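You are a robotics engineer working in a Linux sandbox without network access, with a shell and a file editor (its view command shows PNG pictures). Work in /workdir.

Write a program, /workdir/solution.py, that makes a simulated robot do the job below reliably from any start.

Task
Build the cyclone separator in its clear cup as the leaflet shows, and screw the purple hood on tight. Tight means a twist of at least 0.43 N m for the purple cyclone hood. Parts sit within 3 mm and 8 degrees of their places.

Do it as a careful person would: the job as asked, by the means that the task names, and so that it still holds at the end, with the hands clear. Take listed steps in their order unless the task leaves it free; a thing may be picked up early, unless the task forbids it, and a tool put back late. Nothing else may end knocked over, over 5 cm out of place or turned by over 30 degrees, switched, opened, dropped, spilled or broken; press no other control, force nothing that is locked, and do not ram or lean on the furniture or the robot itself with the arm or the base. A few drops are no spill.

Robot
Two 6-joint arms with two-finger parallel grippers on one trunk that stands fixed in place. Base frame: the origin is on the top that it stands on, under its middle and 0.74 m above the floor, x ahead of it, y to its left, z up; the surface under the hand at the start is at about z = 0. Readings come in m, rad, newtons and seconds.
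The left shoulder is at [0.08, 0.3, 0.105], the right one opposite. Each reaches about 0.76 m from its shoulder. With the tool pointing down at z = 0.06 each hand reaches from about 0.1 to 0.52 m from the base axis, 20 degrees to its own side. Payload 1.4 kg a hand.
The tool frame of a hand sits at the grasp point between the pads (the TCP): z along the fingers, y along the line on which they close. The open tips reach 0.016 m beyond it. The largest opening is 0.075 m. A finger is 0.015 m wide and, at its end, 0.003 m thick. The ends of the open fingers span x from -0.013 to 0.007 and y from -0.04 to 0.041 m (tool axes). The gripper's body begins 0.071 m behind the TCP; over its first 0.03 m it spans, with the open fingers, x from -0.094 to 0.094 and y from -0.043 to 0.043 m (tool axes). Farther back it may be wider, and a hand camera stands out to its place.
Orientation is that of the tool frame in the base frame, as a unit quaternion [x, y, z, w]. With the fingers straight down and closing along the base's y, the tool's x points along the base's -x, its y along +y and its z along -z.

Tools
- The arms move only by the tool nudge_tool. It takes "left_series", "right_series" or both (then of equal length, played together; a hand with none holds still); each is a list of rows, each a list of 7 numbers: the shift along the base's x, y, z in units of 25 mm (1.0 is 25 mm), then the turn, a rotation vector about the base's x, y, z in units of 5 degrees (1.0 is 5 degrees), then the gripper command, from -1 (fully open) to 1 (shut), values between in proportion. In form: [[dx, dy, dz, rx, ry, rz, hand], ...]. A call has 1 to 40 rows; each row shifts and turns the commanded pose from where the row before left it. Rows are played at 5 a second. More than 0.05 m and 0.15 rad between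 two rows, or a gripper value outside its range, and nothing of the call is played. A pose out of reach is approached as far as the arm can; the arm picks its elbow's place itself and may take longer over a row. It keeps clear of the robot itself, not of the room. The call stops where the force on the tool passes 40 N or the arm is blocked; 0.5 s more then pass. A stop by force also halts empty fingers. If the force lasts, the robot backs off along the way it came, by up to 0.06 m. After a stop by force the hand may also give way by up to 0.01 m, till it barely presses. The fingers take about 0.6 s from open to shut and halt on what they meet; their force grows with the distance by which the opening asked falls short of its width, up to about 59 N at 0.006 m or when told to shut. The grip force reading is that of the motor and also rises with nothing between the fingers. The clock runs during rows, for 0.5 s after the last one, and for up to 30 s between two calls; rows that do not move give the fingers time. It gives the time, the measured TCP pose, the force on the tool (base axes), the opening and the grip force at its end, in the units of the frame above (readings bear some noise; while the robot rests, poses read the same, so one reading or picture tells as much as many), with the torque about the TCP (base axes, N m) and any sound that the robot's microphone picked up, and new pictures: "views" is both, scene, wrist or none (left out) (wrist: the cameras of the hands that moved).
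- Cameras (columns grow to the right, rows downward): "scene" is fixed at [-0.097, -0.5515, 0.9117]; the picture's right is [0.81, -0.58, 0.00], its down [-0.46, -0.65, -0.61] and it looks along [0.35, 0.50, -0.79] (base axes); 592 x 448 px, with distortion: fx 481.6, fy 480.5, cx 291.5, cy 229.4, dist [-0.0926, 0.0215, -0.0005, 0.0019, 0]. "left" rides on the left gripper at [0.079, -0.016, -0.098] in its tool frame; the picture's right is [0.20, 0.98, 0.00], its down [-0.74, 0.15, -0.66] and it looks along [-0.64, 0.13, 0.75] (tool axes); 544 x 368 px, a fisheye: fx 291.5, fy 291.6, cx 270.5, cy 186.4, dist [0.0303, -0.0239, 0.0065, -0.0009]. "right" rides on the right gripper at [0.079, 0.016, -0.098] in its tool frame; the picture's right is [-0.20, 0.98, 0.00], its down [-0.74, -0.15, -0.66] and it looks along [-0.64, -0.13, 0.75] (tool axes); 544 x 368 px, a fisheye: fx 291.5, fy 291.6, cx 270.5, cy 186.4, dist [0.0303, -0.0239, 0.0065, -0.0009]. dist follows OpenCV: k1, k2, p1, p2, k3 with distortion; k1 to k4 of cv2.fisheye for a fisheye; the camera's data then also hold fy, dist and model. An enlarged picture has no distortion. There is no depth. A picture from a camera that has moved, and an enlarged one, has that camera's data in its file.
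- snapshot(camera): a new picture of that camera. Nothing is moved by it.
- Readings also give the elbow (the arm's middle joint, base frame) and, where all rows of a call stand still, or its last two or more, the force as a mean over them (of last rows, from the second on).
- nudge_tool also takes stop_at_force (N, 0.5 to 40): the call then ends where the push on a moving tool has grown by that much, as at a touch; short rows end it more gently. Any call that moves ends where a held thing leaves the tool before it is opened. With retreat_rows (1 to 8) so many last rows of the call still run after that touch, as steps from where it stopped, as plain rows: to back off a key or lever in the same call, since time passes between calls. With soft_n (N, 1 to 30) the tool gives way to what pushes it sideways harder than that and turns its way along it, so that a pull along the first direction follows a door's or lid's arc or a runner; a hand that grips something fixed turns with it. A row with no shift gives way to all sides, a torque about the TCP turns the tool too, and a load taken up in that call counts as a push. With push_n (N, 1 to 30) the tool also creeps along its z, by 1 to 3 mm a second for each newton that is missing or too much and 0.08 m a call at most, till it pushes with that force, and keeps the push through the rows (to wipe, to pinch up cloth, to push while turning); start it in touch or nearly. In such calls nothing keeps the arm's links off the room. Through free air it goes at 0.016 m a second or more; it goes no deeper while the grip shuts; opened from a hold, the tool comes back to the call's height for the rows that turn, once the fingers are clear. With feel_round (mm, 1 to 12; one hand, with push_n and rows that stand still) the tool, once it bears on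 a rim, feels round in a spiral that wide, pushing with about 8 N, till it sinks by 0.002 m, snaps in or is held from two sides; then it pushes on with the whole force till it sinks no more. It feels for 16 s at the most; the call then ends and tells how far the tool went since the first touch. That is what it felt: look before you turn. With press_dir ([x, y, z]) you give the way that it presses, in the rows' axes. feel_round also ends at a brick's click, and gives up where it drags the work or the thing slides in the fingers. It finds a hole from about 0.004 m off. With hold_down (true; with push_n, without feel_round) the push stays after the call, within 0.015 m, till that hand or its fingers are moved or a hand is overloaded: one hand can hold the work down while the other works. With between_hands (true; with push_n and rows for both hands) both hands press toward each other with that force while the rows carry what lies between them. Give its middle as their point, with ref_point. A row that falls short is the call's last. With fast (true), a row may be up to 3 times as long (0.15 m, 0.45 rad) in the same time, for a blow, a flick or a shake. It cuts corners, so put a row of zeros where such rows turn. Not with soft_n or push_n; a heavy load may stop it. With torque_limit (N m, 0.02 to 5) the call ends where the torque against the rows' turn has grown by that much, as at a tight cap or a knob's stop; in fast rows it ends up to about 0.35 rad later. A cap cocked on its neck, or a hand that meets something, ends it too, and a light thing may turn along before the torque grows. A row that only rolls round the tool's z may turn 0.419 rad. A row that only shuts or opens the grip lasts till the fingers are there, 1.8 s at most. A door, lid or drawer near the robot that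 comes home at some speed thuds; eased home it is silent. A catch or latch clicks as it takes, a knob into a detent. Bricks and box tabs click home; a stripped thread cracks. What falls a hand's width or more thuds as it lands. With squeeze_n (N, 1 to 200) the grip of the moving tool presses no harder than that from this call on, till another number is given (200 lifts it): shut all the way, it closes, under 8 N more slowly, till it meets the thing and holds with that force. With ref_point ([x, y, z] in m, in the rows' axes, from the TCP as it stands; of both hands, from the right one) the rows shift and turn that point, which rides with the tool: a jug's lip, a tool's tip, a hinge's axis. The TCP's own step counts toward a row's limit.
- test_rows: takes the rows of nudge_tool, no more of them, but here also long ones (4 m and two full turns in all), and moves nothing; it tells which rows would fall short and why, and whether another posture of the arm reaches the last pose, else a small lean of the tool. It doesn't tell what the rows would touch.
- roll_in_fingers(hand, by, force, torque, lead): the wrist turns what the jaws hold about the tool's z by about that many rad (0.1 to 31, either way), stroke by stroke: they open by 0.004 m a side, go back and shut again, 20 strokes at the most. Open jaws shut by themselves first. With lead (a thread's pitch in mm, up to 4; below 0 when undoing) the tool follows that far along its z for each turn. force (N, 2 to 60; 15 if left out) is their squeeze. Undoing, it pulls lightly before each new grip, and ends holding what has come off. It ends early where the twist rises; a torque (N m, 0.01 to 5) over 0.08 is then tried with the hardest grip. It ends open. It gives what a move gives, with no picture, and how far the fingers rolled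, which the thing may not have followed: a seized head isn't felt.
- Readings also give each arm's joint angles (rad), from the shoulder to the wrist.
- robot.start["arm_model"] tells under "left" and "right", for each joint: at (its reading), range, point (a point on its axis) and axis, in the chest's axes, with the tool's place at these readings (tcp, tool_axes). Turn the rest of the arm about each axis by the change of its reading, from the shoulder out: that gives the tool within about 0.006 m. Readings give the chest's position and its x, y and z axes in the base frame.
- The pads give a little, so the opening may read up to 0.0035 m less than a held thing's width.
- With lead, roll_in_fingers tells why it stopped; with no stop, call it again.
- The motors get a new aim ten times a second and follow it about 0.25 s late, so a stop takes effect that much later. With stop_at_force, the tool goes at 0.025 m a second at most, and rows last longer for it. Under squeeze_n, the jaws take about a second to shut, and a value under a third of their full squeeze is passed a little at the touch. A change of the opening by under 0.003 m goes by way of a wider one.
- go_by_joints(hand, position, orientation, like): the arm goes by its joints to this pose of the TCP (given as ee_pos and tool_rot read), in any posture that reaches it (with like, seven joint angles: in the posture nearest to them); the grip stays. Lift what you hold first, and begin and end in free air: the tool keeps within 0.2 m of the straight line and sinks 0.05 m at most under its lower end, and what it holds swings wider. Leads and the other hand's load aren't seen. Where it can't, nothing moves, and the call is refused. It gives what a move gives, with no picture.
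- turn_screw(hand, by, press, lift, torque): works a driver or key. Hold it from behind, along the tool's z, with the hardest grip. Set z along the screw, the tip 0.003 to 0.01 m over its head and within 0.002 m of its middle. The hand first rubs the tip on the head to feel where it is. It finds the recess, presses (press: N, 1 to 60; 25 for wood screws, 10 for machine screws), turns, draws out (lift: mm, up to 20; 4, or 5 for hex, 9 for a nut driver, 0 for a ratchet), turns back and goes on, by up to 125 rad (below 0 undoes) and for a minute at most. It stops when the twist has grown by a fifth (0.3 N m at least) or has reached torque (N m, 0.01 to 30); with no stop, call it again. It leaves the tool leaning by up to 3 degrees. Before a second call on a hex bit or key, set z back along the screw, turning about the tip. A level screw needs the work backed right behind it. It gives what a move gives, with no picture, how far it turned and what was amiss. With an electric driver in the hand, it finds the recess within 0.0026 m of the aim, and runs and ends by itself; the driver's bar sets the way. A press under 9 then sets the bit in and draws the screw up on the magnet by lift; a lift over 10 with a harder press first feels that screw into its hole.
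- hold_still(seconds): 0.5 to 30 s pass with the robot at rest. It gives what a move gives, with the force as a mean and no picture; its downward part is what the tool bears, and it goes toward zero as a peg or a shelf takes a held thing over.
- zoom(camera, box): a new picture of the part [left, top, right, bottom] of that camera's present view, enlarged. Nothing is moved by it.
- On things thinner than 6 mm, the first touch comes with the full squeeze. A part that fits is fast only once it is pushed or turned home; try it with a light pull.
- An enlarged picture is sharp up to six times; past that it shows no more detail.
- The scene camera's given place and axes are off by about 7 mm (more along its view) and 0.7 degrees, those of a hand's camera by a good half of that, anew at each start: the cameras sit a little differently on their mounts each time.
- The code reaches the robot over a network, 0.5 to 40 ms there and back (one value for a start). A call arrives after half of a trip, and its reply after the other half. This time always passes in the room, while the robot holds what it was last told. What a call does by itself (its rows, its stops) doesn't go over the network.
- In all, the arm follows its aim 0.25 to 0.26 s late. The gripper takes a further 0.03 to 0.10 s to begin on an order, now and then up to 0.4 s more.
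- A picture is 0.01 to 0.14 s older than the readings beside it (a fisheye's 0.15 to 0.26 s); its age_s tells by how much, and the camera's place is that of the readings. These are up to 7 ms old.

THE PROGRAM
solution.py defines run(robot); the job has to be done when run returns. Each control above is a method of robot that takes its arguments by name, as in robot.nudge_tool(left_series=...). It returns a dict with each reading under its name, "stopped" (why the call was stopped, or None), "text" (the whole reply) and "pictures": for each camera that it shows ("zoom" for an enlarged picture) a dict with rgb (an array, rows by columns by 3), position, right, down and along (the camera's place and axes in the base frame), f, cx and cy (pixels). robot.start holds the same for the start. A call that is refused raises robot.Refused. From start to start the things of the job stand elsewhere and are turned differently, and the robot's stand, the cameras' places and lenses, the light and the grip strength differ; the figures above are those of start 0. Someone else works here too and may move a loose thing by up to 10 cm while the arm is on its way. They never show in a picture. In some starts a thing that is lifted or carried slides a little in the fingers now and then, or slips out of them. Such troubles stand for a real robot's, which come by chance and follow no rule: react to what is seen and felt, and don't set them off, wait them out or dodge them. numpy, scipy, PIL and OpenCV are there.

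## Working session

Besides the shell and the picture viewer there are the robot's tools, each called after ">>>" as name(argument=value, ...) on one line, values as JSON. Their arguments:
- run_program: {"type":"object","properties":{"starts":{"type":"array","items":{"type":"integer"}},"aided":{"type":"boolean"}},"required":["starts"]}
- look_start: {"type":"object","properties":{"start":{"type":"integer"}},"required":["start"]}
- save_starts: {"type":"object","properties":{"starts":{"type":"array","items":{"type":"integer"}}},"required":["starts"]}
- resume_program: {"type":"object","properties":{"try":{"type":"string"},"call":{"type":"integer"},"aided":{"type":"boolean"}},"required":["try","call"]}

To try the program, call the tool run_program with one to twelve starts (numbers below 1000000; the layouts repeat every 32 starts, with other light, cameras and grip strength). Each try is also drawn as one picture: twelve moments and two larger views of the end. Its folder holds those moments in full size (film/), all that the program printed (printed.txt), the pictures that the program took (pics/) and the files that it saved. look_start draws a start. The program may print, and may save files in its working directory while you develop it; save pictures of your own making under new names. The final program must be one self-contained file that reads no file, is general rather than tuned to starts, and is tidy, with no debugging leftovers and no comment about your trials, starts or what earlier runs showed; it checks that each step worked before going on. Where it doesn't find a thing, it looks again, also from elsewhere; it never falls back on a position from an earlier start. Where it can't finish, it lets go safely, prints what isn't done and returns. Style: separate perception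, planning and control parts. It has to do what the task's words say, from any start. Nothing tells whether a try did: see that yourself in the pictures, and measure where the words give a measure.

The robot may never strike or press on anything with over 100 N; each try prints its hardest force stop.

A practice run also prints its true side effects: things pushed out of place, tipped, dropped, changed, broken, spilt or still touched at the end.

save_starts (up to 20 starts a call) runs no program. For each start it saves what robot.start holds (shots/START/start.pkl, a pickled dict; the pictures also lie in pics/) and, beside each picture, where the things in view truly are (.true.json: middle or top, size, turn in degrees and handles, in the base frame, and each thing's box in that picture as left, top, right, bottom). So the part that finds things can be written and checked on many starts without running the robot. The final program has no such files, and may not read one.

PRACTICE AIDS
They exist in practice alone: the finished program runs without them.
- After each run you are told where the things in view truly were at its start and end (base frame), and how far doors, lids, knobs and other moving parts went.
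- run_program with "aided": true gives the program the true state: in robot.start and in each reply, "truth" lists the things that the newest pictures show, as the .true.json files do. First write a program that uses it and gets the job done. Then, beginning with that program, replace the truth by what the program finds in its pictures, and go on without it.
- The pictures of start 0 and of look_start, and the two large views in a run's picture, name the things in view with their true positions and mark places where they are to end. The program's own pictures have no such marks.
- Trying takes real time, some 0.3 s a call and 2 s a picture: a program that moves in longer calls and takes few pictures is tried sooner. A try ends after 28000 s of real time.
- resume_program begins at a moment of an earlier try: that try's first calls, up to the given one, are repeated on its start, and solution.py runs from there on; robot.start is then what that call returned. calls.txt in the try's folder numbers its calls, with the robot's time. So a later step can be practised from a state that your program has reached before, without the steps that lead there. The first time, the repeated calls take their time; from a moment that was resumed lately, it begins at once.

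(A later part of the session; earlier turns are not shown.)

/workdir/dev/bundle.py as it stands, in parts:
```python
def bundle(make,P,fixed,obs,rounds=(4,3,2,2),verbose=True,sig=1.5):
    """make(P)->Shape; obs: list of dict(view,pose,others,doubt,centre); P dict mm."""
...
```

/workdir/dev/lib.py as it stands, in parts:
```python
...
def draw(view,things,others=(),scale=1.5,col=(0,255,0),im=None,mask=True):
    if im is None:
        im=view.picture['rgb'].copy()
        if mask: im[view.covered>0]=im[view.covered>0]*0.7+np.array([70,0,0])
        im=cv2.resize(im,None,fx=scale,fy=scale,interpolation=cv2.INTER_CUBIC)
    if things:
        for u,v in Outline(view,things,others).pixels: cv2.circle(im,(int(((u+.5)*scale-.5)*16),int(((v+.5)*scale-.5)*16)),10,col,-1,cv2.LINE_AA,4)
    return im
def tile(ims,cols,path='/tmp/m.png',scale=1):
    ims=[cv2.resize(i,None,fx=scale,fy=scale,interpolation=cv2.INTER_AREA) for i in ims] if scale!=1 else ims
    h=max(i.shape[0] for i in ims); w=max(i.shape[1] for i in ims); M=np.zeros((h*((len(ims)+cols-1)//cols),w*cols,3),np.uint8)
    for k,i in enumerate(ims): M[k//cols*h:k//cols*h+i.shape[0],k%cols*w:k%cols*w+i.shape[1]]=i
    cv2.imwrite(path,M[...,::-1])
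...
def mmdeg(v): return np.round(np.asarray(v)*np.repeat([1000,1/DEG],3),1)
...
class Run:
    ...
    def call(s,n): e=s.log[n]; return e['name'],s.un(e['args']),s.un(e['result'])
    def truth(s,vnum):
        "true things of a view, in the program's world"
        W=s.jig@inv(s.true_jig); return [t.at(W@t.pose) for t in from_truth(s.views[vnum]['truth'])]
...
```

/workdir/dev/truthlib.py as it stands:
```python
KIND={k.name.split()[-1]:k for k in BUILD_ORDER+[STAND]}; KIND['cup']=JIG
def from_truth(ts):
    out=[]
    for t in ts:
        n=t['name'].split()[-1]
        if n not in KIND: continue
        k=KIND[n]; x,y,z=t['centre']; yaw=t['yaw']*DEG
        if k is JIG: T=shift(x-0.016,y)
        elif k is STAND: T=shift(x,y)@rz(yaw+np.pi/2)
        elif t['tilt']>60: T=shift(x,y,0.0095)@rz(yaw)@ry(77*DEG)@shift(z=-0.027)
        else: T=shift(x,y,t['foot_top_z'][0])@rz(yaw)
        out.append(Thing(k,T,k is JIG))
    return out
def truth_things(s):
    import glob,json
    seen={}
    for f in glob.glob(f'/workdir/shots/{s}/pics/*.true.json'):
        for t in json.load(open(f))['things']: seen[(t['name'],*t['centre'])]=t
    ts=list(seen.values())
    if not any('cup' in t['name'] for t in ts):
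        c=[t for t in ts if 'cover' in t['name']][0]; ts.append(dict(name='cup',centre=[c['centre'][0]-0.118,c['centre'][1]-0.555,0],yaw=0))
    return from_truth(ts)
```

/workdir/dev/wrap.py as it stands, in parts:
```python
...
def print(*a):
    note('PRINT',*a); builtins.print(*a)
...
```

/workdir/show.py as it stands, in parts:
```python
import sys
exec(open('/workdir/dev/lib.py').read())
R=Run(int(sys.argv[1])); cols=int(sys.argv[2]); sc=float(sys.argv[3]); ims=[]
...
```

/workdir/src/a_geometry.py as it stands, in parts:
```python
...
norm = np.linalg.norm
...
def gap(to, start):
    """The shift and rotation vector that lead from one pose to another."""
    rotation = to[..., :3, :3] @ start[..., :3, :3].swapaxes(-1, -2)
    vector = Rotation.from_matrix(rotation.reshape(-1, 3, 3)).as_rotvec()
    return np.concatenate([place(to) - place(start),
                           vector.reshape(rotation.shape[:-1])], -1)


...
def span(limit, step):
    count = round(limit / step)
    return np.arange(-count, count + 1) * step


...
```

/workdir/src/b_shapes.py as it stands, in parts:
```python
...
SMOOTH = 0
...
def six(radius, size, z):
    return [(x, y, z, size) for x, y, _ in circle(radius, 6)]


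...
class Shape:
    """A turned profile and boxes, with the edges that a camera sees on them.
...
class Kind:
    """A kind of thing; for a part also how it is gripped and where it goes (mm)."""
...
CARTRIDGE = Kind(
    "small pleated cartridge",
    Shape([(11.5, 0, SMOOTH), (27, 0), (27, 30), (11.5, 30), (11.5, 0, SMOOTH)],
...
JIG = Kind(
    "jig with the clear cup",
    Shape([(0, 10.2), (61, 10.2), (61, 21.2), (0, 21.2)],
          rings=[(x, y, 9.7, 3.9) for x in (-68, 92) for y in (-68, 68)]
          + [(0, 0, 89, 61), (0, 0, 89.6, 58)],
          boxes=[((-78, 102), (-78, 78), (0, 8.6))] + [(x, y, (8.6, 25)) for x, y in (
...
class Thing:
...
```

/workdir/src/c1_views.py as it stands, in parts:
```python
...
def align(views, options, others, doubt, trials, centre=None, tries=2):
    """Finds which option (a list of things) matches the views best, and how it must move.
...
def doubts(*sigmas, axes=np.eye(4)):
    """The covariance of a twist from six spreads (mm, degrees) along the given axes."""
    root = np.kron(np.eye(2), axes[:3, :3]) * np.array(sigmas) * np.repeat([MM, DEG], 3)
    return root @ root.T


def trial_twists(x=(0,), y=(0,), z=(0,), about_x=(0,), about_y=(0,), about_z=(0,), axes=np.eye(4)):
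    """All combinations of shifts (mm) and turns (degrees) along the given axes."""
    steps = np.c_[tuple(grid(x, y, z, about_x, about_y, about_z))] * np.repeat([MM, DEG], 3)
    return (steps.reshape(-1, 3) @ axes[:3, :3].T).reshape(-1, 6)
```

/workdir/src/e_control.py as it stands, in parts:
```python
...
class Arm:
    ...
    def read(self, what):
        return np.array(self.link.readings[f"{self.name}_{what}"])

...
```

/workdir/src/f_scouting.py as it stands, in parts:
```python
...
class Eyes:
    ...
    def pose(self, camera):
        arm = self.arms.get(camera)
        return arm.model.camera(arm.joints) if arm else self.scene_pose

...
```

View /tmp/m.png

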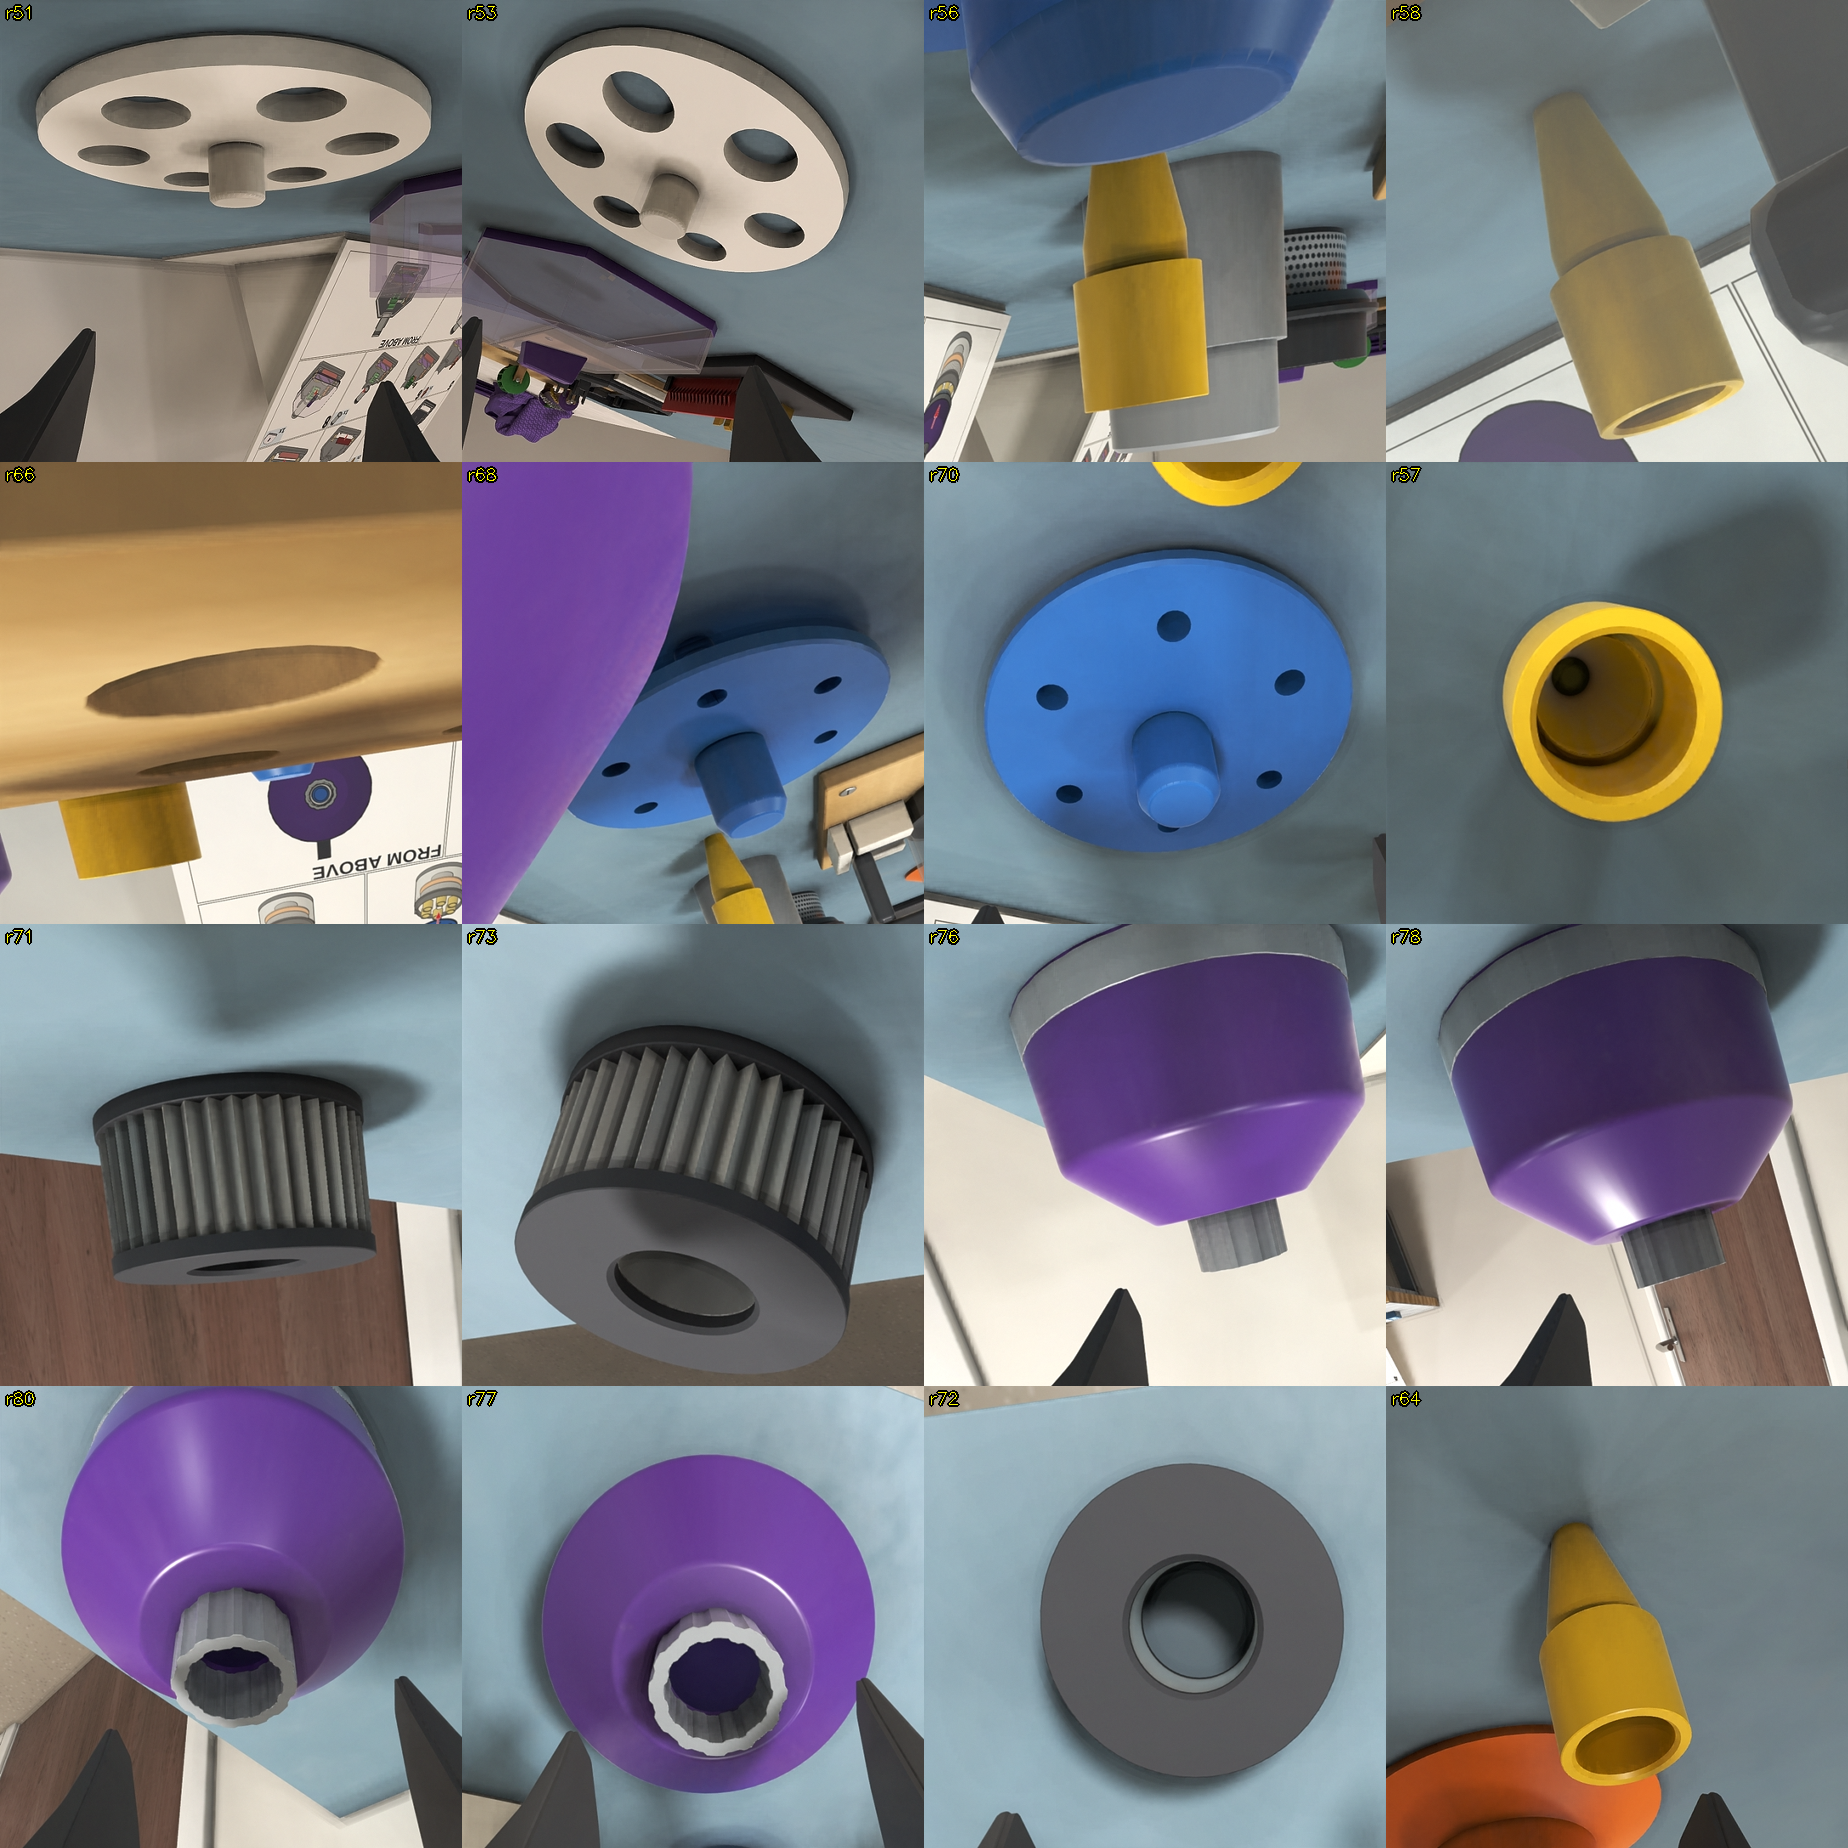

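```bash
cd /workdir; cat > dev/dims.py <<'EOF'
exec(open('/workdir/dev/lib.py').read()); exec(open('/workdir/dev/bundle.py').read())
R=Run(23); S=SMOOTH
def gather(calls,R=R):
    obs=[]
    for n in calls:
        _,a,r=R.call(n); v=a[0]; t=min((t for t in R.truth(v.num) if t.kind is a[1].kind),key=lambda t:norm(t.middle-a[1].middle))
        obs.append(dict(view=v,pose=t.pose,others=[o for o in a[2] if o.kind is not JIG or 1],doubt=doubts(3,3,3,0.5,0.5,0.5 if t.kind.period else 0.01),centre=t.middle,kind=t.kind))
    return obs
def prealign(make,P,obs):
    K=Kind('x',make(P))
    for o in obs:
        s=span(6,0.75); f=align([o['view']],[[Thing(K,o['pose'])]],o['others'],o['doubt'],trial_twists(s,s,axes=o['view'].pose),tries=3); o['pose']=f.pose; o['shift']=f.pose[:3,3]
def go(make,P,fixed,calls,show,rounds=(12,9,6,4,3,2),sig=2.5,again=1):
    obs=gather(calls); true=[o['pose'] for o in obs]
    for _ in range(again):
        for o,t in zip(obs,true): o['pose']=t
        prealign(make,P,obs); P=bundle(make,P,fixed,obs,rounds=rounds,sig=sig)
    print('pose err',*[mmdeg(gap(o['motion']@o['pose'],t))[:3] for o,t in zip(obs,true)])
    K=Kind('x',make(P)); return [draw(obs[i]['view'],[Thing(K,obs[i]['motion']@obs[i]['pose'])],obs[i]['others'],scale=1.15,mask=False) for i in show]
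ims=[]; which=sys.argv[1:]
if 'tube' in which:
    make=lambda p:Shape([(p['ri'],0,S),(p['R'],0),(p['R'],p['zs']),(p['ru'],p['zs'],S),(p['ru'],p['zc']),(p['rc'],67,S),(p['ri'],67),(p['ri'],0,S)],bands=[(0,25.5,0,67)])
    ims+=go(make,dict(ri=20.5,R=25.5,zs=45,ru=23.3,zc=66,rc=22.5),['R','rc'],[37,38,40,41],[0,2,3])
if 'skirt' in which:
    make=lambda p:Shape([(50,0),(50,p['z1']),(p['ro'],p['z2']),(p['ro'],28),(p['ri'],28),(p['ri'],p['z3']),(50,0,S)],bands=[(0,50,0,28)])
    ims+=go(make,dict(z1=2.5,ro=27.3,z2=16,ri=24.3,z3=16),[],[43,44,45,46],[0,1,3])
if 'shroud' in which:
    make=lambda p:Shape([(p['r0'],0),(p['rm'],0),(p['rm'],p['z1'],S),(p['rs'],p['z1']),(p['rs2'],p['z2'],S),(60.5,p['z2']),(60.5,p['z3']),(p['ro'],p['z3'],S),(p['ro'],50),(p['ri'],50),(p['ri'],p['z4'],S),(p['r1'],p['z4']),(p['r0'],0,S)],bands=[(0,60.5,0,50)])
    ims+=go(make,dict(r0=47,rm=50,z1=24,rs=54,rs2=57,z2=30,z3=33,ro=57,ri=54,z4=32,r1=48),['rs2'],[47,48,49,50,51],[0,1,4])
if 'deck' in which:
    make=lambda p:Shape([(0,0),(p['R'],0),(p['R'],p['t']),(p['rk'],p['t']),(p['rk'],p['h']),(0,p['h'])],holes=six(p['hc'],p['hr'],p['t']),rings=six(p['hc'],p['hr'],0),bands=[(0,52,0,20)])
    ims+=go(make,dict(R=52,t=7,rk=7.5,h=20,hc=35,hr=10),[],[52,53,54,55,56],[0,1,4])
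if 'cone' in which:
    make=lambda p:Shape([(0,0),(p['r0'],0),(p['r1'],p['z1'],S),(p['r1'],p['z2'],S),(p['R'],p['z2']),(p['R'],54),(p['ri'],54),(p['ri'],27,S),(0,27)],bands=[(0,12,0,54)])
    ims+=go(make,dict(r0=4.5,r1=9.3,z1=25,z2=31,R=11.7,ri=9),[],[58,59,60,61,62,63,64,65,66],[4,0,7],again=2)
if 'disc' in which:
    make=lambda p:Shape([(0,p['z0']),(p['R'],p['z0']),(p['R'],p['z1']),(p['rp'],p['z1']),(p['rp'],p['z2']),(p['rt'],36),(0,36)],holes=six(p['hc'],p['hr'],p['z1']),bands=[(0,50,0,36)])
    ims+=go(make,dict(z0=10,R=50,z1=14,rp=10.8,z2=32,rt=8,hc=35,hr=4),['R'],[68,69,70,71],[0,2,3])
if 'cartridge' in which:
    make=lambda p:Shape([(p['ri'],0,S),(27,0),(27,p['z1']),(27,p['z2']),(27,30),(p['rc'],30),(p['ri'],29,S),(p['ri'],0,S)],bands=[(0,27,0,30)])
    ims+=go(make,dict(ri=11.5,z1=3,z2=27,rc=12.5),['ri'],[72,73,74,75,76],[0,1,2])
if 'hood' in which:
    make=lambda p:Shape([(0,0),(p['R'],0),(p['R'],p['z1']),(p['r1'],p['z1'],S),(p['r1'],p['z2']),(p['r2'],p['z3']),(p['rn'],p['z3']),(p['rn'],106),(p['ri'],106),(p['ri'],p['z3'],S),(0,p['z3'])],bands=[(0,65,0,106)])
    ims+=go(make,dict(R=65,z1=14,r1=64,z2=58,r2=32,z3=84,rn=20,ri=15),['R'],[77,78,79,80,81],[0,1,4],sig=4,again=2)
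tile(ims,3)
EOF
python3 dev/dims.py tube skirt shroud
```

```text
ri=20.11(0.02) zs=43.22(0.03) ru=23.05(0.02) zc=65.72(0.03)
support [0.78 0.8  0.81 0.8 ]
pose err [1.8 1.3 0. ] [-0.3  1.4 -0.3] [-0.4 -0.4  1.1] [1.9 0.8 1.3]
z1=3.04(0.02) ro=26.94(0.01) z2=15.46(0.03) ri=23.65(0.01) z3=13.06(0.05)
support [0.86 0.85 0.82 0.77]
pose err [-1.4  1.9  1.6] [-0.9  1.6  1.8] [-2.2  2.6  2.4] [-1.9  1.6  1.7]
r0=46.00(0.03) rm=48.58(0.03) z1=24.00(0.04) rs=55.18(0.06) z2=30.02(0.03) z3=32.02(0.02) ro=55.92(0.02) ri=54.40(0.02) z4=33.23(0.05) r1=46.09(0.03)
support [0.76 0.8  0.61 0.77 0.76]
pose err [-0.3  1.3  0.9] [-0.8  1.   1.5] [-0.4  0.6  0.3] [ 1.5 -0.1  2. ] [-0.6  2.8  0.9]
```

View /tmp/m.png

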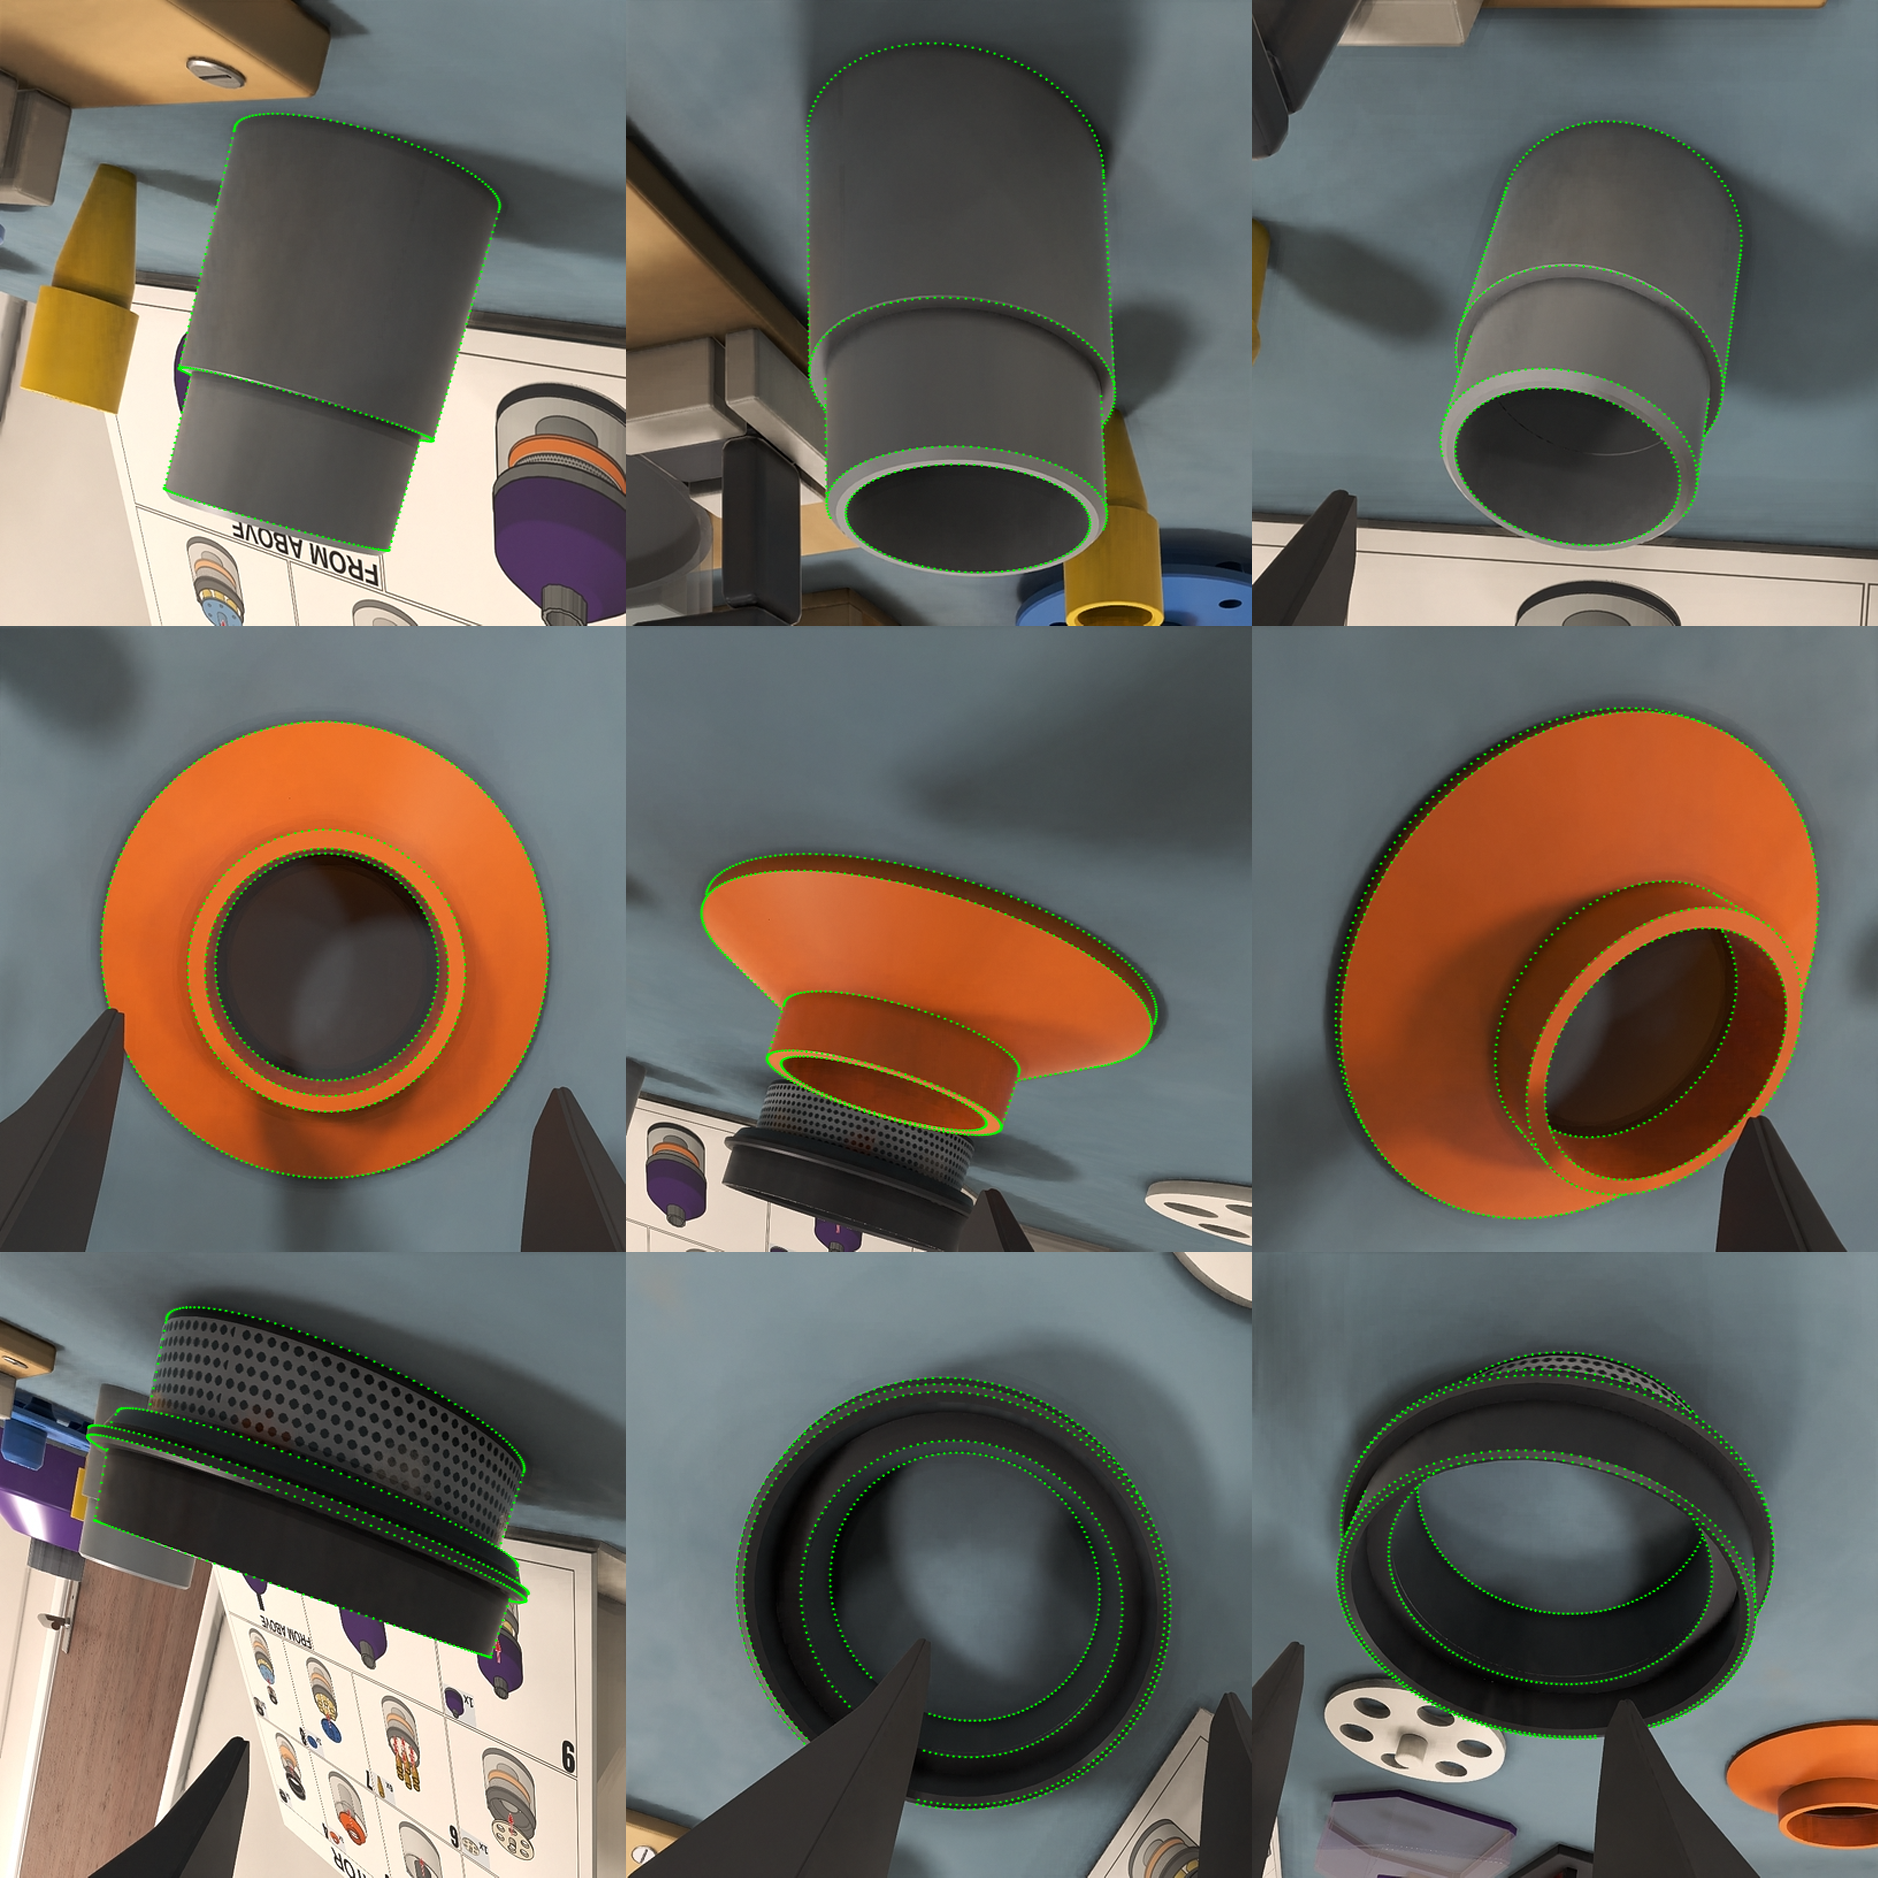

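```bash
cd /workdir; python3 dev/dims.py deck cone disc cartridge hood; python3 -c "
import cv2; a=cv2.imread('/tmp/m.png'); cv2.imwrite('/tmp/m.png',cv2.resize(a,None,fx=0.62,fy=0.62,interpolation=cv2.INTER_AREA))"
```

```text
R=52.17(0.38) t=5.86(0.04) rk=7.92(0.06) h=19.28(0.14) hc=35.17(0.25) hr=10.07(0.07)
support [0.79 0.8  0.8  0.81 0.82]
pose err [1.7 2.4 1.7] [-0.7  1.6  1.7] [-0.6  2.7  1.2] [2.5 2.6 2.4] [1.2 3.1 1.5]
r0=4.40(0.02) r1=9.48(0.03) z1=23.81(0.15) z2=30.12(0.02) R=11.95(0.01) ri=9.13(0.01)
support [0.85 0.68 0.69 0.72 0.84 0.85 0.79 0.72 0.68]
r0=4.41(0.02) r1=9.49(0.03) z1=23.81(0.15) z2=30.11(0.02) R=11.96(0.01) ri=9.13(0.01)
support [0.85 0.69 0.69 0.72 0.84 0.85 0.79 0.72 0.68]
pose err [ 0.5 -0.   3.5] [-0.3 -0.4  2.3] [2.  3.1 7.1] [-1.1  0.1  1.9] [-0.9  3.3  1.8] [-1.7  1.2  1.5] [-1.6  1.3  2. ] [-1.9  2.7  1.9] [-3.2  0.3  1.2]
z0=9.00(0.05) z1=12.26(0.04) rp=10.90(0.02) z2=32.47(0.06) rt=8.42(0.03) hc=35.28(0.03) hr=3.90(0.02)
support [0.79 0.57 0.67 0.7 ]
pose err [-0.1 -0.6  1.8] [-1.5  2.1  4.6] [-0.2 -1.4  2. ] [0.3 0.4 3.1]
z1=3.78(0.02) z2=26.58(0.01) rc=12.60(0.01)
support [0.7  0.84 0.75 0.7  0.72]
pose err [ 0.  -1.3 -0.7] [-2.8 -2.3  1.5] [-1.3 -2.6  3.5] [ 3.9 -1.   4.4] [ 0.3 -2.5  2.3]
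z1=12.21(0.03) r1=64.99(0.03) z2=53.49(0.04) r2=34.14(0.04) z3=81.80(0.04) rn=20.35(0.02) ri=15.78(0.04)
support [0.7  0.66 0.65 0.69 0.63]
z1=12.21(0.03) r1=64.99(0.03) z2=53.52(0.04) r2=34.18(0.04) z3=81.80(0.03) rn=20.36(0.02) ri=15.78(0.04)
support [0.7  0.66 0.64 0.69 0.63]
pose err [0.9 1.2 4.7] [-0.7 -0.5  1.4] [ 0.  -1.7  4.1] [0.5 0.8 5.6] [ 2.7 -0.9  3.9]
```

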